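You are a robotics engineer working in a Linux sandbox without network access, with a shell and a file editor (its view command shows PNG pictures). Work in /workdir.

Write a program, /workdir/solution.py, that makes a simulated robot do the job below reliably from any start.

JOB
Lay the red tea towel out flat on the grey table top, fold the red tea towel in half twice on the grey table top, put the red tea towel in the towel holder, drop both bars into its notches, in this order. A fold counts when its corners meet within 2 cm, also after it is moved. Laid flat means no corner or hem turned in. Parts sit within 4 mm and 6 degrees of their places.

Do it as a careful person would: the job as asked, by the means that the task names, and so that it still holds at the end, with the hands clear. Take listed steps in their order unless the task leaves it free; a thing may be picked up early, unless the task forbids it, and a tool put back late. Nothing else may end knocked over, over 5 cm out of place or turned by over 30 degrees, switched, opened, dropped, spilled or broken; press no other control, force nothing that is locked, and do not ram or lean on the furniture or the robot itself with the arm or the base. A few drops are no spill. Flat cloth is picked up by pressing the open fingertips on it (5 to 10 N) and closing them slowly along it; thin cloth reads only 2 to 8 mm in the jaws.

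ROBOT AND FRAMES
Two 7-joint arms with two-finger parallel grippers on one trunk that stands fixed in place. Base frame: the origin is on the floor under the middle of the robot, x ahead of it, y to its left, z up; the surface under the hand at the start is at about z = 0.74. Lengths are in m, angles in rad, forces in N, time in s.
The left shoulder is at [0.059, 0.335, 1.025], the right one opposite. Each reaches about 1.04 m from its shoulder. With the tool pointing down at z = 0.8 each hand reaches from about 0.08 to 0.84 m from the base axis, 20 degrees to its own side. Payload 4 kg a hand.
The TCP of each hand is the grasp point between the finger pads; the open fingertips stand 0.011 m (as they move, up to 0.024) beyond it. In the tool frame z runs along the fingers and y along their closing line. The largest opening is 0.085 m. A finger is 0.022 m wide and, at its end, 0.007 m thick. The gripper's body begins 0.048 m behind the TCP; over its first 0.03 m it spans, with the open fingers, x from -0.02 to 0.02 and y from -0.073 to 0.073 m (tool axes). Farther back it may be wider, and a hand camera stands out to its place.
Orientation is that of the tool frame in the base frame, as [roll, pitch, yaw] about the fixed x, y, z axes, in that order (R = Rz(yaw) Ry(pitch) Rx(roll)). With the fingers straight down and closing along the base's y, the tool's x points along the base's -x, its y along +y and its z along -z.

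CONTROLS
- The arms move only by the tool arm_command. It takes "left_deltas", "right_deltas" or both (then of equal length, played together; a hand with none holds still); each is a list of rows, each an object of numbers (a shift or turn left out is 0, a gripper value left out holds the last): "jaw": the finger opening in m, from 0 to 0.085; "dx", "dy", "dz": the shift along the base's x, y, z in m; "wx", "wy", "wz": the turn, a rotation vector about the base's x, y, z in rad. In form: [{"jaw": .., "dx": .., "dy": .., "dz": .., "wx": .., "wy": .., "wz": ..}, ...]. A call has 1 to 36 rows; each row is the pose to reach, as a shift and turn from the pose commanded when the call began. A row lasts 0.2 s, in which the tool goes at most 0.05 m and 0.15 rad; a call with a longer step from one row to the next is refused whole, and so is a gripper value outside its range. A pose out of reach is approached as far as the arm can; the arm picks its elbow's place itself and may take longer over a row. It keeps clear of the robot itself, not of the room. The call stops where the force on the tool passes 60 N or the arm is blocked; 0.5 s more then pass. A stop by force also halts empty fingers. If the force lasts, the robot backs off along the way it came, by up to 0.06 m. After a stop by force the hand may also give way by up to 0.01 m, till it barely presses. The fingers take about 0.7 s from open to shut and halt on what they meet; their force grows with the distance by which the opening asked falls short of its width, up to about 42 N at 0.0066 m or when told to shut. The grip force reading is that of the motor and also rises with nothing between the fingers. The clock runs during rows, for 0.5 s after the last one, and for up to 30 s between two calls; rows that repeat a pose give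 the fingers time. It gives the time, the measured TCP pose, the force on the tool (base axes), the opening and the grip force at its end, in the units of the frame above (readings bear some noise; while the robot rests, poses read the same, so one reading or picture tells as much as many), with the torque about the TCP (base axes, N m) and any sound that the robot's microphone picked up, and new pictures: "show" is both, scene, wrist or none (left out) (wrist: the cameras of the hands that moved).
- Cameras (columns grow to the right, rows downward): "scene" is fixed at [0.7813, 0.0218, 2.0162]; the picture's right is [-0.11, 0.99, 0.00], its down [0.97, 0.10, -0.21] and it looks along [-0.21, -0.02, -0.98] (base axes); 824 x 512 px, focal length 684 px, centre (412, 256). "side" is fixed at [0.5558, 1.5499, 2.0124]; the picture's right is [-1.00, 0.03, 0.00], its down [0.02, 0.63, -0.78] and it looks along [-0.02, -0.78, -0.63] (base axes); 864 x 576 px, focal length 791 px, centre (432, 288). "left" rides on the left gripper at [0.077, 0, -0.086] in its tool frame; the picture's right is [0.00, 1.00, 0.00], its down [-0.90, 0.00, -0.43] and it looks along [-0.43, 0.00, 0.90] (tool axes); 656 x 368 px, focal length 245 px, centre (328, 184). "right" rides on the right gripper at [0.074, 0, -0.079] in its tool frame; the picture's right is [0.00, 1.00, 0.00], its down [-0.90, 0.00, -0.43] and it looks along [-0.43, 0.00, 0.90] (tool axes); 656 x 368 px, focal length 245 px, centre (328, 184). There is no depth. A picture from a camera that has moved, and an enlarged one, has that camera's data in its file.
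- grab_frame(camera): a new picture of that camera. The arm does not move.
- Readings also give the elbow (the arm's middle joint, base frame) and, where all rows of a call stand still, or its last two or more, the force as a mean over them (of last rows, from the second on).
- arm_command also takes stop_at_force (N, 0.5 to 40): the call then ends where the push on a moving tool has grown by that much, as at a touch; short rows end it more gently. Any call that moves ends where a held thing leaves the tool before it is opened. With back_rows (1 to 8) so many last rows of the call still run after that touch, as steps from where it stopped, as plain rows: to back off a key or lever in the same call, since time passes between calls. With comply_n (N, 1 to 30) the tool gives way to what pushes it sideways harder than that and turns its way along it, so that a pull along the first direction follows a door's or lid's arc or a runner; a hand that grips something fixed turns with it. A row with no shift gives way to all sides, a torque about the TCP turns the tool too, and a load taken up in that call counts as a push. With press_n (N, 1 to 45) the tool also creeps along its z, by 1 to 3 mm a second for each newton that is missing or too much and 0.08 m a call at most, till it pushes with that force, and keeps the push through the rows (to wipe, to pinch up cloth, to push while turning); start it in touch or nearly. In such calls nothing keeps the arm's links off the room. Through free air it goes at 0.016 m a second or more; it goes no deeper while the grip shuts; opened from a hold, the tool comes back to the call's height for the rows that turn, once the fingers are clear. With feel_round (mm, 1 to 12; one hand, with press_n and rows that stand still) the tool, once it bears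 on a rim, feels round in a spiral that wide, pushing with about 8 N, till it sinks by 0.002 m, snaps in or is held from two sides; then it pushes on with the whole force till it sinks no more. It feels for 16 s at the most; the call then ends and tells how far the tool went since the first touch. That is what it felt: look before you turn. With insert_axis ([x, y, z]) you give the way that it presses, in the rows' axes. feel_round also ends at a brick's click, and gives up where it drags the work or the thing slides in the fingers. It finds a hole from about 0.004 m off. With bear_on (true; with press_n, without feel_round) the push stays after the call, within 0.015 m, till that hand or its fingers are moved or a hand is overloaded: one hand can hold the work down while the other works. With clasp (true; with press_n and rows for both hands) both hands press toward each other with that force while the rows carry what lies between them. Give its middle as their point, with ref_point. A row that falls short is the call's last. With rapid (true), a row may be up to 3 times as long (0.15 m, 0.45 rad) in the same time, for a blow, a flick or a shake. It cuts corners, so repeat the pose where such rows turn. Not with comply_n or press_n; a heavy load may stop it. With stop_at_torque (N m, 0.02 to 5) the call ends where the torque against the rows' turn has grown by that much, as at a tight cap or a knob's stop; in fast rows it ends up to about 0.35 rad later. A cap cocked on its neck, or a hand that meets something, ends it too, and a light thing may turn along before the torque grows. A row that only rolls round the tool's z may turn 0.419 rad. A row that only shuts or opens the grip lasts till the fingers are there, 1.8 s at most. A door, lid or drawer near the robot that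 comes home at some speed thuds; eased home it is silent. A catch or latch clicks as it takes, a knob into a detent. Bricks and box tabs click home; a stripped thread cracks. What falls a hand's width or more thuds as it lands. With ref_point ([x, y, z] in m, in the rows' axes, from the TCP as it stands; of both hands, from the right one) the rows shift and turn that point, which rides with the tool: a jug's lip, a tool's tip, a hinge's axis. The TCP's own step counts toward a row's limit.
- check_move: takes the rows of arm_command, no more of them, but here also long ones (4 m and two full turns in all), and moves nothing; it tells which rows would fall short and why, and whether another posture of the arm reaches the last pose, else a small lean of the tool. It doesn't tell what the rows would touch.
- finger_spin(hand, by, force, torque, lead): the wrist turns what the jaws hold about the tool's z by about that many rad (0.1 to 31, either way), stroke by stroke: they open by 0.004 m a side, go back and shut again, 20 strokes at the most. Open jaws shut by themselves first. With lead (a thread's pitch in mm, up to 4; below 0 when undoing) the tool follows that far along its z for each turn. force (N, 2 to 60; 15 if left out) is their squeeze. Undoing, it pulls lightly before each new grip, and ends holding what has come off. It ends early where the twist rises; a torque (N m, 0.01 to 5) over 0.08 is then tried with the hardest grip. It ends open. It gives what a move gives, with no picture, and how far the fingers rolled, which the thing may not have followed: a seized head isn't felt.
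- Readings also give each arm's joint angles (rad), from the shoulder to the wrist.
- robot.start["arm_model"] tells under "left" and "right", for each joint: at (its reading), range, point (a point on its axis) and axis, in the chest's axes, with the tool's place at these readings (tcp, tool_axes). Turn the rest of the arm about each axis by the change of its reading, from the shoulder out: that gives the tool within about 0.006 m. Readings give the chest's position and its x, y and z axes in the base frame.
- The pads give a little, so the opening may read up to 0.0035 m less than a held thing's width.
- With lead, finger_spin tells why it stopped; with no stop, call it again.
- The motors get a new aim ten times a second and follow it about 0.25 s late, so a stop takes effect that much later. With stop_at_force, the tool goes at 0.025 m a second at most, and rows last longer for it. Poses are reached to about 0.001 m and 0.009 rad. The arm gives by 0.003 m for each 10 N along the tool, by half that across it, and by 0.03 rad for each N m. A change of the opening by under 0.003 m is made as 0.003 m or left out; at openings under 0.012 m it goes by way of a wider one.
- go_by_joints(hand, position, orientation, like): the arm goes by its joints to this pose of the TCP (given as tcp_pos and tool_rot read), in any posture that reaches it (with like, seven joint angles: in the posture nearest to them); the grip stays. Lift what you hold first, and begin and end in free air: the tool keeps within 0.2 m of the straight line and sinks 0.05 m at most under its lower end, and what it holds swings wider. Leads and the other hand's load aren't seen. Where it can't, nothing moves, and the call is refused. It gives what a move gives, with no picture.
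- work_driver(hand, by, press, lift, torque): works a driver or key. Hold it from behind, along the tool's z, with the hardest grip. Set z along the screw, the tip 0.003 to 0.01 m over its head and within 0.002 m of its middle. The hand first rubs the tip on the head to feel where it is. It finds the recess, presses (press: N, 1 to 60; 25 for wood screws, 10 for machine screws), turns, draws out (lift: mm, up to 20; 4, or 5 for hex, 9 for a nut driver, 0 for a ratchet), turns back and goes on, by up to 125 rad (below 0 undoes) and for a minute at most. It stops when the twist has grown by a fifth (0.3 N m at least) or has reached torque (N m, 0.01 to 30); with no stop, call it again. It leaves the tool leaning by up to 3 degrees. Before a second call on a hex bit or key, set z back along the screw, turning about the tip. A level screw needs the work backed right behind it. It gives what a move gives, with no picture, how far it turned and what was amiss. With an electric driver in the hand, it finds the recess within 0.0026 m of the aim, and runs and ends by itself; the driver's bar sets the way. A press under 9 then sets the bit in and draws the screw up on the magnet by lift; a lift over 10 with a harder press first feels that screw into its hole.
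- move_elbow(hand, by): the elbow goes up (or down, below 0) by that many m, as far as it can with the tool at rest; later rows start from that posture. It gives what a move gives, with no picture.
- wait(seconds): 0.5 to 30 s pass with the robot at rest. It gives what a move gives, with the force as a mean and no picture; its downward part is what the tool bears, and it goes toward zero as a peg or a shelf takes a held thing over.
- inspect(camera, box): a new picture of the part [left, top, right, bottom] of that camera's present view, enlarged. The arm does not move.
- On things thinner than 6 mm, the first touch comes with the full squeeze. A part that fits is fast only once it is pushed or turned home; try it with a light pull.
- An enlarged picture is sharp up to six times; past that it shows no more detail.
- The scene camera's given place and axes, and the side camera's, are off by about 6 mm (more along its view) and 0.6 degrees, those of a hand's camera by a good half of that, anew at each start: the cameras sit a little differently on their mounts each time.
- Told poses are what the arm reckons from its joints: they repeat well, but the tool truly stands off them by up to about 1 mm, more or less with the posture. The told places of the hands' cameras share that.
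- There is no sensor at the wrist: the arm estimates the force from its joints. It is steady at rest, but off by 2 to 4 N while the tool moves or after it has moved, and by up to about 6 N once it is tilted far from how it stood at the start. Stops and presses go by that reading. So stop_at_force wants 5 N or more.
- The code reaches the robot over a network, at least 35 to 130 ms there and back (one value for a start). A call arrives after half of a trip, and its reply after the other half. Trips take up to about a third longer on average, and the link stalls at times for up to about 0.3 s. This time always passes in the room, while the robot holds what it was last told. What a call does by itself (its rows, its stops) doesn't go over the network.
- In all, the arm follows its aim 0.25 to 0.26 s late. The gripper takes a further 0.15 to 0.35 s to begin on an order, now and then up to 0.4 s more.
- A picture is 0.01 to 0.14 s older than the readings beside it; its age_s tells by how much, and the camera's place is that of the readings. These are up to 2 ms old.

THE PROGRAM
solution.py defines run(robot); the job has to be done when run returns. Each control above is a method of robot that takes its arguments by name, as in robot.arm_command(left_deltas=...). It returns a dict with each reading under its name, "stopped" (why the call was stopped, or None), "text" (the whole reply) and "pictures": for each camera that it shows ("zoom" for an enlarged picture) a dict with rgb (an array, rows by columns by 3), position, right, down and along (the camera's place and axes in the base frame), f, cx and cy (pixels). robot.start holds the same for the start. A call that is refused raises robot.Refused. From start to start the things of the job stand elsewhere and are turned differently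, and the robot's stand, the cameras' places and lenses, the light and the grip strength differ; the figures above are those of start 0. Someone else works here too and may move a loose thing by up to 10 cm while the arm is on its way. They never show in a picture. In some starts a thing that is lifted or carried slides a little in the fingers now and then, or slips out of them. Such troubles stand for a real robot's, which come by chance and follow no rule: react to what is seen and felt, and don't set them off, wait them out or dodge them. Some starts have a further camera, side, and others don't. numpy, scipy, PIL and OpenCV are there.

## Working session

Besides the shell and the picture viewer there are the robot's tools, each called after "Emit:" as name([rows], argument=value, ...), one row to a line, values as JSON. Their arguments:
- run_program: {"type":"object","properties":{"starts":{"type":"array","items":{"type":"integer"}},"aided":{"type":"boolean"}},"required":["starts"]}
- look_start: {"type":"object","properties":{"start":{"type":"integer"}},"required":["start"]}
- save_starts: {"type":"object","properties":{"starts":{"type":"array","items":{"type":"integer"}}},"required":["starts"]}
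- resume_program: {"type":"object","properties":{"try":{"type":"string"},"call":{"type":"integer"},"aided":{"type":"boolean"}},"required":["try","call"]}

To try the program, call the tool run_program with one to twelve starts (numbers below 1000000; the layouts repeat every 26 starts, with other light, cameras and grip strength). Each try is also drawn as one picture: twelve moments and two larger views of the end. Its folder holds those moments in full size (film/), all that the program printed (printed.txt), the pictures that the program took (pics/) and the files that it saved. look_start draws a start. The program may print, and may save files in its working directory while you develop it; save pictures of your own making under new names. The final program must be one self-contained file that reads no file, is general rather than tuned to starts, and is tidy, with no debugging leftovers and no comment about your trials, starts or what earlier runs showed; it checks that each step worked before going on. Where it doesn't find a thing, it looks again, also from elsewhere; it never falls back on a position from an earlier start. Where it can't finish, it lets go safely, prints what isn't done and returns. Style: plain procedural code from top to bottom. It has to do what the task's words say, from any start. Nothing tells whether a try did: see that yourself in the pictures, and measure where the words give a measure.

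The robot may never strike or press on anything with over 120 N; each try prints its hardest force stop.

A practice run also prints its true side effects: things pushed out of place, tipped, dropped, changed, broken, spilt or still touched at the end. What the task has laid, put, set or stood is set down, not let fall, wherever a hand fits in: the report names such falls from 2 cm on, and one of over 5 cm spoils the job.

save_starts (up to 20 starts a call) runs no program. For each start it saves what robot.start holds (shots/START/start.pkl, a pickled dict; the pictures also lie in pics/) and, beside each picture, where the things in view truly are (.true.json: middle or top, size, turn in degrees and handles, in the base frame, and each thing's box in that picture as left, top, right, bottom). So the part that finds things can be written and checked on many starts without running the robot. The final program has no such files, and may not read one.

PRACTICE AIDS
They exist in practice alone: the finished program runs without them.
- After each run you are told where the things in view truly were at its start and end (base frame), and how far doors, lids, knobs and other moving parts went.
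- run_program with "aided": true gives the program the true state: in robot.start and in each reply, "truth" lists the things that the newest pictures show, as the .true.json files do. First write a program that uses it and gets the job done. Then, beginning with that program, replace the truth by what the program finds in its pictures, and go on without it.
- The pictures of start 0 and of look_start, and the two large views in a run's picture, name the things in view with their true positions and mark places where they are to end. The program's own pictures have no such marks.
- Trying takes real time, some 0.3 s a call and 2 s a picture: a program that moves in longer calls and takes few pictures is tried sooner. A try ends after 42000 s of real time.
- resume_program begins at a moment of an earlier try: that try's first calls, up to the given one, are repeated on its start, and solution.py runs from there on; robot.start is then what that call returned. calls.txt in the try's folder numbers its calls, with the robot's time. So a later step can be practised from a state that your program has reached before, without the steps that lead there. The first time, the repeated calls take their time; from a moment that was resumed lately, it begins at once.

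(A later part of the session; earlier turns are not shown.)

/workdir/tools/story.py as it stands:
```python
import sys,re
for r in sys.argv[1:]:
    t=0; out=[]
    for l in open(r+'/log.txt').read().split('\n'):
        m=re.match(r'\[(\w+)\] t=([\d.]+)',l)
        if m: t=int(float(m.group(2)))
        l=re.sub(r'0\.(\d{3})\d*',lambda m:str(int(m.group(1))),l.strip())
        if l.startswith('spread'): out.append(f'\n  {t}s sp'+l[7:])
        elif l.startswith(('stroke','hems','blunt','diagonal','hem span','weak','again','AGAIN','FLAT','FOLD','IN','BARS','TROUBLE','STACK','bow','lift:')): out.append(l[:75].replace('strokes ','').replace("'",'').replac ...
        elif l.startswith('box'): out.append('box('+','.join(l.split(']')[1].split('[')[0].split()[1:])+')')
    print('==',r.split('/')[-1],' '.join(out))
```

Emit:
run_program(starts=[0,9,14,30,7,12,37,10,16,19,28,39], aided=true)

```text
start 0: the program ran to its end; ended at 573 s after 198 calls; force stops 0; side effects: red towel is still touched; picture: runs/083_start0/film.png
truly, at the start (base frame, m): red tea towel middle [0.424, 0.136, 0.764], its own corners [[0.403, 0.217, 0.745], [0.323, 0.13, 0.741], [0.355, 0.019, 0.758], [0.584, 0.217, 0.746]], 20% lying open; grey table top top [0.578, 0.026, 0.74], turned -90.0 degrees; towel holder top [0.518, -0.274, 0.748], turned -90.0 degrees; dark wooden bar middle [0.284, -0.263, 0.751], turned -5.0 degrees; dark wooden bar middle [0.341, -0.274, 0.751], turned -180.0 degrees; towel holder middle [0.518, -0.274, 0.77], turned -90.0 degrees
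truly, at the end (base frame, m): red tea towel middle [0.449, 0.189, 0.743], its own corners [[0.386, 0.418, 0.741], [0.383, 0.417, 0.742], [0.373, -0.059, 0.75], [0.374, -0.059, 0.747]], 48% lying open; grey table top top [0.578, 0.026, 0.74], turned -90.0 degrees; towel holder top [0.518, -0.274, 0.748], turned -90.0 degrees; dark wooden bar middle [0.284, -0.263, 0.751], turned -5.0 degrees; dark wooden bar middle [0.341, -0.274, 0.751], turned -180.0 degrees; scrap dish middle [0.343, 0.634, 0.751], turned -90.0 degrees; towel holder middle [0.518, -0.274, 0.77], turned -90.0 degrees; ribbed cover nut middle [0.468, 0.774, 0.852], turned -90.0 degrees; tap handle middle [0.428, 0.774, 0.892], turned -90.0 degrees

start 9: the program ran to its end; ended at 562 s after 210 calls; force stops 0; side effects: red towel is still touched; picture: runs/083_start9/film.png
truly, at the start (base frame, m): red tea towel middle [0.598, -0.181, 0.764], its own corners [[0.535, -0.102, 0.742], [0.479, -0.191, 0.741], [0.603, -0.205, 0.793], [0.741, -0.143, 0.741]], 18% lying open; grey table top top [0.728, -0.324, 0.74], turned -90.0 degrees; towel holder top [0.668, -0.624, 0.748], turned -90.0 degrees; dark wooden bar middle [0.426, -0.622, 0.751], turned -179.0 degrees; dark wooden bar middle [0.494, -0.623, 0.751], turned -176.0 degrees; towel holder middle [0.668, -0.624, 0.77], turned -90.0 degrees
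truly, at the end (base frame, m): red tea towel middle [0.665, -0.621, 0.753], its own corners [[0.591, -0.507, 0.749], [0.586, -0.52, 0.749], [0.579, -0.495, 0.75], [0.561, -0.54, 0.76]], 26% lying open; grey table top top [0.728, -0.324, 0.74], turned -90.0 degrees; towel holder top [0.668, -0.624, 0.748], turned -90.0 degrees; dark wooden bar middle [0.426, -0.622, 0.751], turned -179.0 degrees; dark wooden bar middle [0.494, -0.623, 0.751], turned -176.0 degrees; towel holder middle [0.668, -0.624, 0.77], turned -90.0 degrees; scrap dish middle [0.493, 0.284, 0.751], turned -90.0 degrees

start 14: the program ran to its end; ended at 561 s after 213 calls; force stops 0; side effects: none; picture: runs/083_start14/film.png
truly, at the start (base frame, m): red tea towel middle [0.596, 0.083, 0.766], its own corners [[0.569, 0.173, 0.743], [0.493, 0.073, 0.748], [0.56, 0.077, 0.801], [0.763, 0.145, 0.742]], 18% lying open; grey table top top [0.728, -0.024, 0.74], turned -90.0 degrees; towel holder top [0.668, -0.324, 0.748], turned -90.0 degrees; dark wooden bar middle [0.418, -0.329, 0.751], turned 176.0 degrees; dark wooden bar middle [0.501, -0.328, 0.751], turned -176.0 degrees; towel holder middle [0.668, -0.324, 0.77], turned -90.0 degrees
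truly, at the end (base frame, m): red tea towel middle [0.494, 0.117, 0.742], its own corners [[0.417, -0.132, 0.741], [0.425, -0.118, 0.763], [0.415, 0.365, 0.746], [0.431, 0.349, 0.743]], 50% lying open; grey table top top [0.728, -0.024, 0.74], turned -90.0 degrees; towel holder top [0.668, -0.324, 0.748], turned -90.0 degrees; dark wooden bar middle [0.418, -0.329, 0.751], turned 176.0 degrees; dark wooden bar middle [0.501, -0.328, 0.751], turned -176.0 degrees; towel holder middle [0.668, -0.324, 0.77], turned -90.0 degrees; scrap dish middle [0.493, 0.584, 0.751], turned -90.0 degrees

start 30: the program ran to its end; ended at 561 s after 203 calls; force stops 0; side effects: red towel is still touched; picture: runs/083_start30/film.png
truly, at the start (base frame, m): red tea towel middle [0.515, -0.192, 0.768], its own corners [[0.454, -0.115, 0.741], [0.408, -0.239, 0.741], [0.56, -0.327, 0.751], [0.623, -0.097, 0.741]], 20% lying open; grey table top top [0.578, -0.374, 0.74], turned -90.0 degrees; towel holder top [0.518, -0.674, 0.748], turned -90.0 degrees; dark wooden bar middle [0.274, -0.641, 0.751], turned -178.0 degrees; dark wooden bar middle [0.334, -0.633, 0.751], turned 176.0 degrees; towel holder middle [0.518, -0.674, 0.77], turned -90.0 degrees
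truly, at the end (base frame, m): red tea towel middle [0.435, -0.05, 0.788], its own corners [[0.404, 0.042, 0.81], [0.411, 0.03, 0.811], [0.375, 0.08, 0.748], [0.394, 0.086, 0.741]], 24% lying open; grey table top top [0.578, -0.374, 0.74], turned -90.0 degrees; towel holder top [0.518, -0.674, 0.748], turned -90.0 degrees; dark wooden bar middle [0.274, -0.641, 0.751], turned -178.0 degrees; dark wooden bar middle [0.334, -0.633, 0.751], turned 176.0 degrees; scrap dish middle [0.343, 0.234, 0.751], turned -90.0 degrees; tap handle middle [0.429, 0.374, 0.892], turned -90.0 degrees; ribbed cover nut middle [0.468, 0.374, 0.852], turned -90.0 degrees; scaled cartridge middle [0.417, 0.519, 0.774], turned -90.0 degrees; leaflet middle [0.747, 0.374, 0.873], turned -90.0 degrees

start 7: the program ran to its end; ended at 562 s after 203 calls; force stops 0; side effects: none; picture: runs/083_start7/film.png
truly, at the start (base frame, m): red tea towel middle [0.447, -0.008, 0.765], its own corners [[0.405, 0.076, 0.741], [0.352, -0.029, 0.741], [0.446, -0.041, 0.786], [0.6, 0.091, 0.743]], 21% lying open; grey table top top [0.578, -0.174, 0.74], turned -90.0 degrees; towel holder top [0.518, -0.474, 0.748], turned -90.0 degrees; dark wooden bar middle [0.271, -0.492, 0.751], turned -179.0 degrees; dark wooden bar middle [0.327, -0.404, 0.751], turned -176.0 degrees; towel holder middle [0.518, -0.474, 0.77], turned -90.0 degrees
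truly, at the end (base frame, m): red tea towel middle [0.54, 0.042, 0.743], its own corners [[0.379, 0.277, 0.741], [0.64, 0.29, 0.756], [0.714, -0.184, 0.764], [0.397, -0.19, 0.757]], 83% lying open; grey table top top [0.578, -0.174, 0.74], turned -90.0 degrees; towel holder top [0.518, -0.474, 0.748], turned -90.0 degrees; dark wooden bar middle [0.271, -0.492, 0.751], turned -179.0 degrees; dark wooden bar middle [0.327, -0.404, 0.751], turned -176.0 degrees; scrap dish middle [0.343, 0.434, 0.751], turned -90.0 degrees; towel holder middle [0.518, -0.474, 0.77], turned -90.0 degrees; tap handle middle [0.428, 0.574, 0.892], turned -90.0 degrees; ribbed cover nut middle [0.468, 0.574, 0.852], turned -90.0 degrees

start 12: the program ran to its end; ended at 561 s after 205 calls; force stops 0; side effects: none; picture: runs/083_start12/film.png
truly, at the start (base frame, m): red tea towel middle [0.566, 0.148, 0.766], its own corners [[0.598, 0.241, 0.741], [0.469, 0.191, 0.741], [0.51, -0.026, 0.741], [0.712, 0.184, 0.741]], 23% lying open; grey table top top [0.678, 0.026, 0.74], turned -90.0 degrees; towel holder top [0.618, -0.274, 0.748], turned -90.0 degrees; dark wooden bar middle [0.38, -0.238, 0.751], turned -8.0 degrees; dark wooden bar middle [0.446, -0.291, 0.751], turned 179.0 degrees; towel holder middle [0.618, -0.274, 0.77], turned -90.0 degrees
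truly, at the end (base frame, m): red tea towel middle [0.541, 0.209, 0.742], its own corners [[0.366, -0.031, 0.744], [0.719, -0.033, 0.741], [0.72, 0.447, 0.753], [0.383, 0.452, 0.749]], 98% lying open; grey table top top [0.678, 0.026, 0.74], turned -90.0 degrees; towel holder top [0.618, -0.274, 0.748], turned -90.0 degrees; dark wooden bar middle [0.38, -0.238, 0.751], turned -8.0 degrees; dark wooden bar middle [0.446, -0.291, 0.751], turned 179.0 degrees

start 37: the program ran to its end; ended at 562 s after 203 calls; force stops 0; side effects: red towel is still touched; picture: runs/083_start37/film.png
truly, at the start (base frame, m): red tea towel middle [0.568, -0.104, 0.767], its own corners [[0.526, -0.025, 0.742], [0.468, -0.141, 0.744], [0.629, -0.243, 0.741], [0.663, 0.013, 0.741]], 20% lying open; grey table top top [0.678, -0.324, 0.74], turned -90.0 degrees; towel holder top [0.618, -0.624, 0.748], turned -90.0 degrees; dark wooden bar middle [0.376, -0.602, 0.751], turned 172.0 degrees; dark wooden bar middle [0.454, -0.64, 0.751], turned -178.0 degrees; towel holder middle [0.618, -0.624, 0.77], turned -90.0 degrees; scrap dish middle [0.443, 0.284, 0.751], turned -90.0 degrees
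truly, at the end (base frame, m): red tea towel middle [0.454, 0.013, 0.744], its own corners [[0.382, 0.135, 0.741], [0.383, 0.103, 0.743], [0.377, 0.115, 0.741], [0.378, 0.101, 0.742]], 25% lying open; grey table top top [0.678, -0.324, 0.74], turned -90.0 degrees; towel holder top [0.618, -0.624, 0.748], turned -90.0 degrees; dark wooden bar middle [0.376, -0.602, 0.751], turned 172.0 degrees; dark wooden bar middle [0.454, -0.64, 0.751], turned -178.0 degrees; scrap dish middle [0.443, 0.284, 0.751], turned -90.0 degrees; ribbed cover nut middle [0.568, 0.424, 0.852], turned -90.0 degrees; tap handle middle [0.529, 0.424, 0.892], turned -90.0 degrees

start 10: the program ran to its end; ended at 366 s after 150 calls; force stops 0; side effects: none; picture: runs/083_start10/film.png
truly, at the start (base frame, m): red tea towel middle [0.669, 0.098, 0.764], its own corners [[0.633, 0.19, 0.751], [0.564, 0.09, 0.742], [0.658, -0.049, 0.751], [0.82, 0.161, 0.741]], 21% lying open; grey table top top [0.728, -0.024, 0.74], turned -90.0 degrees; towel holder top [0.668, -0.324, 0.748], turned -90.0 degrees; dark wooden bar middle [0.417, -0.328, 0.751], turned -2.0 degrees; dark wooden bar middle [0.485, -0.339, 0.751], turned 178.0 degrees; towel holder middle [0.668, -0.324, 0.77], turned -90.0 degrees
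truly, at the end (base frame, m): red tea towel middle [0.67, -0.319, 0.752], its own corners [[0.59, -0.2, 0.75], [0.596, -0.2, 0.749], [0.585, -0.201, 0.761], [0.586, -0.2, 0.757]], 26% lying open; grey table top top [0.728, -0.024, 0.74], turned -90.0 degrees; towel holder top [0.668, -0.324, 0.748], turned -90.0 degrees; dark wooden bar middle [0.669, -0.394, 0.793], turned -90.0 degrees; dark wooden bar middle [0.668, -0.254, 0.793], turned 90.0 degrees; towel holder middle [0.668, -0.324, 0.77], turned -90.0 degrees; scrap dish middle [0.493, 0.584, 0.751], turned -90.0 degrees; tap handle middle [0.578, 0.724, 0.892], turned -90.0 degrees; ribbed cover nut middle [0.618, 0.724, 0.852], turned -90.0 degrees
The towel lies folded in the holder, and both bars sit in their notches.

start 16: the program ran to its end; ended at 561 s after 193 calls; force stops 0; side effects: none; picture: runs/083_start16/film.png
truly, at the start (base frame, m): red tea towel middle [0.606, 0.187, 0.766], its own corners [[0.61, 0.281, 0.741], [0.519, 0.189, 0.741], [0.571, 0.169, 0.803], [0.74, 0.25, 0.743]], 18% lying open; grey table top top [0.678, 0.026, 0.74], turned -90.0 degrees; towel holder top [0.618, -0.274, 0.748], turned -90.0 degrees; dark wooden bar middle [0.371, -0.27, 0.751], turned 1.0 degrees; dark wooden bar middle [0.436, -0.282, 0.751], turned -179.0 degrees; towel holder middle [0.618, -0.274, 0.77], turned -90.0 degrees
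truly, at the end (base frame, m): red tea towel middle [0.548, 0.203, 0.741], its own corners [[0.374, 0.447, 0.741], [0.722, 0.449, 0.741], [0.733, -0.036, 0.741], [0.382, -0.043, 0.741]], 98% lying open; grey table top top [0.678, 0.026, 0.74], turned -90.0 degrees; towel holder top [0.618, -0.274, 0.748], turned -90.0 degrees; dark wooden bar middle [0.371, -0.27, 0.751], turned 1.0 degrees; dark wooden bar middle [0.436, -0.282, 0.751], turned -179.0 degrees; towel holder middle [0.618, -0.274, 0.77], turned -90.0 degrees; leaflet middle [0.847, 0.774, 0.873], turned -90.0 degrees; scrap dish middle [0.443, 0.634, 0.751], turned -90.0 degrees

start 19: the program ran to its end; ended at 562 s after 204 calls; force stops 0; side effects: red towel is still touched; picture: runs/083_start19/film.png
truly, at the start (base frame, m): red tea towel middle [0.535, 0.221, 0.767], its own corners [[0.469, 0.294, 0.744], [0.446, 0.192, 0.741], [0.529, 0.178, 0.783], [0.654, 0.334, 0.741]], 17% lying open; grey table top top [0.678, 0.026, 0.74], turned -90.0 degrees; towel holder top [0.618, -0.274, 0.748], turned -90.0 degrees; dark wooden bar middle [0.386, -0.283, 0.751], turned 180.0 degrees; dark wooden bar middle [0.448, -0.275, 0.751], turned -178.0 degrees; towel holder middle [0.618, -0.274, 0.77], turned -90.0 degrees
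truly, at the end (base frame, m): red tea towel middle [0.57, 0.21, 0.743], its own corners [[0.451, 0.461, 0.742], [0.704, 0.417, 0.777], [0.738, -0.033, 0.741], [0.424, -0.018, 0.756]], 87% lying open; grey table top top [0.678, 0.026, 0.74], turned -90.0 degrees; towel holder top [0.618, -0.274, 0.748], turned -90.0 degrees; dark wooden bar middle [0.386, -0.283, 0.751], turned 180.0 degrees; dark wooden bar middle [0.448, -0.275, 0.751], turned -178.0 degrees; scrap dish middle [0.443, 0.634, 0.751], turned -90.0 degrees; towel holder middle [0.618, -0.274, 0.77], turned -90.0 degrees; tap handle middle [0.528, 0.774, 0.892], turned -90.0 degrees

start 28: the program ran to its end; ended at 397 s after 169 calls; force stops 0; side effects: none; picture: runs/083_start28/film.png
truly, at the start (base frame, m): red tea towel middle [0.565, -0.261, 0.766], its own corners [[0.564, -0.181, 0.745], [0.472, -0.272, 0.743], [0.509, -0.384, 0.743], [0.692, -0.176, 0.741]], 18% lying open; grey table top top [0.678, -0.374, 0.74], turned -90.0 degrees; towel holder top [0.618, -0.674, 0.748], turned -90.0 degrees; dark wooden bar middle [0.381, -0.644, 0.751], turned -178.0 degrees; dark wooden bar middle [0.453, -0.625, 0.751], turned 178.0 degrees; towel holder middle [0.618, -0.674, 0.77], turned -90.0 degrees; scrap dish middle [0.443, 0.234, 0.751], turned -90.0 degrees; tap handle middle [0.528, 0.374, 0.892], turned -90.0 degrees
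truly, at the end (base frame, m): red tea towel middle [0.622, -0.67, 0.752], its own corners [[0.545, -0.549, 0.751], [0.552, -0.549, 0.749], [0.537, -0.551, 0.756], [0.539, -0.549, 0.755]], 26% lying open; grey table top top [0.678, -0.374, 0.74], turned -90.0 degrees; towel holder top [0.618, -0.674, 0.748], turned -90.0 degrees; dark wooden bar middle [0.618, -0.744, 0.793], turned -90.0 degrees; dark wooden bar middle [0.617, -0.604, 0.793], turned 90.0 degrees; scrap dish middle [0.443, 0.234, 0.751], turned -90.0 degrees; towel holder middle [0.618, -0.674, 0.77], turned -90.0 degrees
The towel lies folded in the holder, and both bars sit in their notches.

start 39: the program ran to its end; ended at 431 s after 179 calls; force stops 0; side effects: none; picture: runs/083_start39/film.png
truly, at the start (base frame, m): red tea towel middle [0.476, 0.128, 0.765], its own corners [[0.43, 0.209, 0.746], [0.386, 0.098, 0.741], [0.46, 0.003, 0.782], [0.596, 0.232, 0.741]], 19% lying open; grey table top top [0.628, -0.024, 0.74], turned -90.0 degrees; towel holder top [0.568, -0.324, 0.748], turned -90.0 degrees; dark wooden bar middle [0.334, -0.237, 0.751], turned 6.0 degrees; dark wooden bar middle [0.403, -0.319, 0.751], turned -180.0 degrees; towel holder middle [0.568, -0.324, 0.77], turned -90.0 degrees
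truly, at the end (base frame, m): red tea towel middle [0.57, -0.319, 0.751], its own corners [[0.491, -0.196, 0.75], [0.494, -0.197, 0.749], [0.488, -0.199, 0.763], [0.489, -0.196, 0.754]], 26% lying open; grey table top top [0.628, -0.024, 0.74], turned -90.0 degrees; towel holder top [0.568, -0.324, 0.748], turned -90.0 degrees; dark wooden bar middle [0.567, -0.394, 0.793], turned 90.0 degrees; dark wooden bar middle [0.567, -0.254, 0.793], turned -90.0 degrees; scrap dish middle [0.393, 0.584, 0.751], turned -90.0 degrees; towel holder middle [0.568, -0.324, 0.77], turned -90.0 degrees
The towel lies folded in the holder, and both bars sit in their notches.
```

```bash
cd /workdir; mkdir -p keep083; cp -r runs/083_* keep083/; python3 tools/story.py keep083/* | sed 's/stopped in row [0-9]* //g; s/the held thing left the tool[^ ]* the co[a-z]*/SLIP/g' | cut -c1-420
```

```text
== 083_start0 
  13s sp204 D 587 H 446 
  96s sp953 
  118s sp963 box(480,338,23,15) hems [[5,8],[1,10]] 
  146s sp1.0255 box(492,358,7,4) hems [[1,8],[4,3]] 
  174s sp1.0296 box(492,358,7,6) box(491,358,6,6) blunt [[0,0],[2,5]] FLAT bow [-2,-4] [245,-245] FOLD1 box(496,179,8,7) box(494,177,8,7) FOLD2 box(246,179,3,5) STACK top short [2,-3] weave 625 IN box(245,177,2,3) STACK top short [1,-1] weave 610 AGAIN: forced 
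  316s sp135 D 534 D 592 H 435 
  454s sp969 box(473,348,9,13) hems [[0,4],[6,3]] 
  483s sp1.0152 box(489,354,6,7) hems [[5,7],[3,4]] 
  512s sp1.0308 box(495,356,5,3) box(494,356,4,4) blunt [[3,1],[5,1]] FLAT bow [-3,-2] [247,-247] FOLD1 box(496,178,14,0.01) box(494,177,14,10) AGAIN: the layers of the first fold do not lie on each other 
  553s sp513 TROUBLE time cap
== 083_start10 
  15s sp216 weak weak D 561 H 423 
  124s sp913 
  150s sp894 box(477,319,11,44) hems [[4,5]] 
  175s sp1.0207 box(492,356,7,7) hems [[1,2],[10,3]] 
  203s sp1.0297 box(496,357,6,4) box(494,357,5,5) blunt [[7,5],[3,3]] FLAT bow [-3,-2] [247,-247] FOLD1 box(497,180,7,5) box(495,179,7,6) FOLD2 box(243,182,5,5) STACK top short [4,-3] weave 608 IN box(246,180,6,2) STACK top short [4,-3] weave 638 BARS
== 083_start12 
  14s sp233 D 591 H 456 
  107s sp918 
  130s sp911 box(486,319,10,15) hems [[1,0],[3,4]] 
  154s sp1.0272 box(494,357,6,6) hems [[2,2],[5,9]] 
  179s sp947 box(495,327,6,8) hems [[0,1],[4,3]] 
  204s sp1.0206 box(491,356,9,6) box(489,356,9,6) blunt [[1,10],[3,5]] FLAT bow [-4,-4] [244,-245] FOLD1 box(497,0.18,6,5) box(494,179,6,6) FOLD2 box(242,183,6,7) STACK top short [4,1] weave 515 AGAIN: forced 
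  290s sp265 again: the left hand is empty 
  318s sp138 D 437 D 423 again: the towel does not open 
  424s sp302 again: (left hand): SLIP 
  452s sp167 D 591 H 452 
  535s sp0.99 box(488,350,11,11) hems [[21,9],[1,1]] TROUBLE time cap
== 083_start14 
  11s sp190 D 579 weak H 402 
  106s sp855 
  129s sp845 box(451,320,12,28) hems [[0,10]] 
  154s sp955 box(461,354,5,11) hems [[5,10],[6,3]] 
  179s sp973 box(467,356,6,7) hems [[1,2],[1,4]] 
  203s sp965 box(463,357,5,11) hems [[0,7],[2,3]] 
  228s sp968 box(464,357,5,6) hems [[2,1],[2,2]] 
  253s sp958 box(461,356,7,11) hems [[1,12],[3,2]] 
  278s sp970 box(470,355,5,3) box(467,354,4,4) blunt [[4,1],[0,1]] box(470,355,5,3) hems [[4,2],[1,3]] 
  304s sp965 D 572 H 435 
  387s sp849 box(479,306,17,14) hems [[1,4],[2,18]] stroke right 
  403s sp861 box(486,306,11,9) hems [[10,3],[2,12]] 
  428s sp1.0261 box(495,356,11,4) hems [[0,8],[19,5]] 
  453s sp1.0323 box(497,357,11,3) box(494,356,11,4) blunt [[19,1],[0,3]] box(497,357,11,3) hems [[20,2],[0,4]] 
  483s sp1.0285 box(498,354,14,5) box(495,353,12,5) blunt [[1,16],[18,3]] box(498,354,14,5) hems [[1,8],[19,4]] stroke left 
  500s sp996 box(488,351,9,8) box(486,350,8,8) blunt [[1,16],[24,3]] box(488,351,9,8) hems [[1,8],[22,4]] 
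  528s sp1.0196 box(493,356,8,4) box(490,354,6,5) blunt [[11,2],[2,4]] FLAT bow [-3,-3] [245,-244] FOLD1 box(496,179,8,7) box(494,177,8,8) TROUBLE time cap
== 083_start16 
  14s sp173 weak D 589 H 439 
  108s sp873 
  131s sp885 box(483,311,12,13) hems [[4,0],[0,3]] 
  156s sp1.0248 box(492,357,9,6) hems [[0,8],[9,5]] 
  182s sp950 box(496,328,5,26) hems [[2,1],[3,4]] 
  209s sp1.0334 box(495,358,6,3) box(493,358,5,3) blunt [[0,8],[2,1]] FLAT bow [-0,-2] [246,-246] FOLD1 box(498,179,5,7) box(495,177,4,6) FOLD2 box(246,183,8,6) STACK top short [9,-1] weave 546 IN box(255,181,0.01,5) AGAIN: the layers of the second fold do not lie on each other 
  364s sp153 weak D 571 H 430 
  471s sp885 box(484,313,11,25) hems [[0,1],[1,2]] weak 
  486s sp881 box(493,306,14,37) hems [[0,1]] 
  513s sp899 box(491,316,13,27) hems [[8,7],[5,9]] 
  539s sp1.0222 box(493,355,0.01,4) hems [[2,8],[3,1]] TROUBLE time cap
== 083_start19 
  12s sp159 D 538 D 578 H 451 
  145s sp882 
  164s sp877 box(485,310,17,11) hems [[5,2],[2,11]] 
  190s sp953 box(497,329,9,12) hems [[9,1],[14,5]] 
  217s sp1.0251 box(494,356,8,6) hems [[10,2],[3,10]] 
  243s sp957 box(497,328,5,14) hems [[0,1],[5,1]] 
  269s sp1.0301 box(496,356,9,6) box(494,354,9,6) blunt [[15,0],[3,3]] box(496,356,9,6) hems [[16,0],[4,8]] 
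  298s sp956 box(497,328,7,14) hems [[0,1],[5,1]] lift: (left hand): SLIP weak 
  314s sp938 box(495,325,11,10) hems [[0,1],[7,3]] 
  342s sp944 box(493,329,11,19) hems [[0,0],[3,9]] 
  369s sp1.0337 D 580 D 584 D 577 H 422 
  554s sp958 box(485,336,26,19) hems [[1,10],[5,4]] TROUBLE time cap
== 083_start28 
  16s sp184 weak weak weak D 591 H 443 
  127s sp887 
  147s sp892 box(479,316,9,32) hems [[5,0],[2,3]] 
  173s sp1.016 box(489,356,7,7) hems [[5,2],[9,4]] 
  197s sp1.0181 box(492,354,5,5) box(490,353,5,5) blunt [[10,0],[0,3]] FLAT bow [-4,-5] [245,-245] FOLD1 box(495,180,7,6) box(492,178,7,6) FOLD2 box(245,182,7,4) STACK top short [5,7] weave 565 IN box(247,180,6,2) STACK top short [5,7] weave 604 BARS
== 083_start30 
  15s sp203 D 592 H 422 
  102s sp853 
  123s sp846 box(471,305,18,32) hems [[4,3]] 
  149s sp1.0093 box(489,353,10,5) hems [[0,2],[9,4]] 
  175s sp1.016 box(490,355,6,4) box(487,354,6,4) blunt [[12,1],[2,3]] box(490,355,6,4) hems [[13,0],[2,4]] 
  202s sp1.0203 box(492,355,7,6) box(489,354,8,7) blunt [[0,1],[0.01,1]] FLAT bow [-5,-1] [244,-244] FOLD1 box(495,179,6,5) box(493,178,6,6) FOLD2 box(244,178,19,15) STACK top short [19,-4] weave -198 AGAIN: the corners of the second fold do not meet 
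  296s sp260 D 571 H 438 
  393s sp903 box(478,320,19,17) hems [[0,5],[6,1]] 
  421s sp1.0069 box(489,352,9,5) hems [[1,0],[2,9]] lift: (right hand): SLIP weak 
  436s sp962 box(484,340,9,7) hems [[0,1],[0,9]] 
  464s sp1.0175 box(494,353,10,5) hems [[3,3],[3,0]] 
  490s sp1.013 box(492,353,14,4) box(490,353,12,5) blunt [[1,0],[2,15]] box(492,353,14,4) hems [[1,0],[2,16]] stroke right 
  511s sp1.0233 box(495,354,6,4) box(495,354,4,4) blunt [[1,0],[2,3]] FLAT bow [-1,-2] [247,-246] FOLD1 box(495,180,9,6) box(495,178,7,6) TROUBLE time cap
== 083_start37 
  17s sp207 weak D 591 H 436 
  111s sp935 
  134s sp948 box(481,327,19,21) hems [[3,5]] 
  158s sp1.0349 box(498,358,11,4) hems [[3,1],[16,3]] 
  184s sp1.0395 box(0.5,357,5,4) box(497,356,5,4) blunt [[7,1],[3,2]] FLAT bow [-3,-2] [248,-248] FOLD1 box(501,180,5,5) box(498,178,5,5) FOLD2 box(247,185,6,5) STACK top short [2,1] weave 588 AGAIN: forced 
  266s sp274 weak D 579 H 437 
  364s sp884 box(488,0.31,9,14) hems [[3,9],[1,2]] 
  390s sp1.0293 box(497,356,7,6) hems [[0,11],[8,4]] lift: (right hand): SLIP weak 
  405s sp1.0177 box(499,351,6,4) box(496,351,6,6) blunt [[0,12],[6,2]] box(499,351,6,4) hems [[0,11],[5,2]] 
  431s sp920 box(500,314,6,12) hems [[2,1],[1,6]] 
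  455s sp1.0326 box(498,356,8,5) box(495,357,6,5) blunt [[0,12],[10,3]] FLAT bow [-3,-3] [247,-247] FOLD1 box(502,177,12,6) box(499,176,12,6) FOLD2 box(256,179,11,11) STACK top short [0.01,-5] weave 499 AGAIN: the corners of the second fold do not meet 
  546s sp271 TROUBLE time cap
== 083_start39 
  15s sp188 D 564 H 429 
  100s sp843 
  127s sp855 box(476,306,13,35) hems [[2,3]] 
  156s sp1.0267 box(496,356,7,3) hems [[0,11],[9,1]] 
  185s sp1.0316 box(496,356,8,6) box(495,355,8,6) blunt [[10,0],[2,0]] FLAT bow [-4,-2] [247,-247] FOLD1 box(499,179,4,5) box(497,179,5,5) FOLD2 box(246,181,7,4) STACK top short [1,1] weave 590 IN box(245,179,5,3) STACK top short [1,1] weave 628 again: the bar is not in the hand again: the bar is not in the hand BARS
== 083_start7 
  15s sp208 D 574 weak H 421 
  106s sp913 
  132s sp901 box(481,321,13,31) hems [[1,0.01],[1,3]] lift: (right hand): SLIP weak 
  146s sp918 box(486,327,20,15) hems [[0,7],[0,2]] 
  175s sp1.027 box(496,355,6,4) hems [[0,4],[11,4]] 
  201s sp1.0252 box(494,356,7,4) box(492,354,6,5) blunt [[5,3],[1,2]] FLAT bow [-4,-3] [246,-246] FOLD1 box(497,179,7,6) box(494,177,7,7) FOLD2 box(247,0.18,3,3) STACK top short [3,2] weave 584 AGAIN: forced 
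  291s sp264 weak D 506 weak D 449 weak D 588 H 419 
  503s sp859 box(477,305,22,21) hems [[3,1]] 
  534s sp934 box(490,326,11,24) hems [[2,0],[4,11]] lift: (right hand): SLIP weak 
  549s sp891 box(485,313,8,11) hems [[0,10],[2,11]] lift: (right hand): SLIP weak TROUBLE time cap
== 083_start9 
  15s sp181 D 544 H 463 
  99s sp852 
  117s sp847 box(459,314,11,25) hems [[3,2]] 
  143s sp959 box(463,355,5,6) hems [[0,2],[3,5]] 
  168s sp969 box(464,358,5,4) hems [[0,0],[3,3]] 
  194s sp967 box(465,358,5,6) hems [[4,1],[1,0]] 
  221s sp959 box(460,357,5,5) hems [[0,1],[3,4]] 
  248s sp0.96 box(464,355,7,8) hems [[0,2],[3,0]] 
  274s sp967 box(465,357,4,4) hems [[1,1],[3,4]] 
  298s sp952 D 527 H 425 
  377s sp921 box(490,321,12,18) hems [[0,6],[1,4]] lift: (left hand): SLIP weak 
  393s sp922 box(493,319,9,11) hems [[2,0],[0,3]] 
  419s sp1.0176 box(495,353,7,4) hems [[1,2],[6,0]] lift: (left hand): SLIP weak 
  435s sp1.0035 box(494,349,10,5) box(491,348,9,5) blunt [[0,1],[9,2]] FLAT bow [-3,1] [246,-245] FOLD1 box(500,180,11,5) box(497,179,11,5) FOLD2 box(255,182,15,11) STACK top short [9,7] weave 466 IN box(260,179,12,6) AGAIN: the layers of the second fold do not lie on each other TROUBLE time cap
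```

```bash
cd /workdir; ls; wc -l core.py find.py cloth.py fold.py bars.py main.py dev.py 2>/dev/null; ls src tools 2>/dev/null | head -80; cat tools/build.py
```

```text
bars.py
cloth.py
core.py
dev.py
devbars.py
devredo.py
devroll.py
exp.py
find.py
fold.py
keep077
keep078
keep079
keep080
keep082
keep083
main.py
mounts.txt
pics
queue.txt
runs
shots
solution.py
start0
tools
   569 core.py
   145 find.py
   485 cloth.py
   262 fold.py
   249 bars.py
   118 main.py
   123 dev.py
  1951 total
tools:
__pycache__
barchk.py
barchk2.py
barchk3.py
barfit.py
bars_068.py
bars_077.py
bars_078.py
bars_079.py
bars_082.py
barset.py
brief.py
build.py
cloth_021.py
cloth_024.py
cloth_028.py
cloth_030.py
cloth_045.py
cloth_052.py
cloth_053.py
cloth_056.py
cloth_075.py
cloth_077.py
cloth_078.py
cloth_079.py
cloth_082.py
cloth_old.py
core_052.py
core_056.py
core_077.py
core_079.py
core_082.py
corners.py
crop.py
curl.py
damage.py
dev_077.py
dev_078.py
dev_079.py
ed.py
exp009.py
exp_049.py
exp_051.py
exp_062.py
exp_064.py
exp_066.py
f1.py
f1scan.py
f2scan.py
fake.py
fake2.py
fake3.py
find_078.py
find_079.py
find_082.py
flatfit.py
fold_021.py
fold_024.py
fold_028.py
fold_030.py
fold_042.py
fold_043.py
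fold_045.py
fold_052.py
fold_053.py
fold_056.py
fold_060.py
fold_066.py
fold_068.py
fold_075.py
fold_077.py
fold_077b.py
fold_078.py
fold_079.py
fold_082.py
guard.py
holdfit.py
ik.py
ikfit.py
import sys
src=''.join(open(f'/workdir/{f}.py').read().rstrip('\n')+'\n\n\n' for f in ('core','find','cloth','fold','bars','main','dev',*sys.argv[1:]))
open('/workdir/solution.py','w').write(src.rstrip('\n')+'\n')
```

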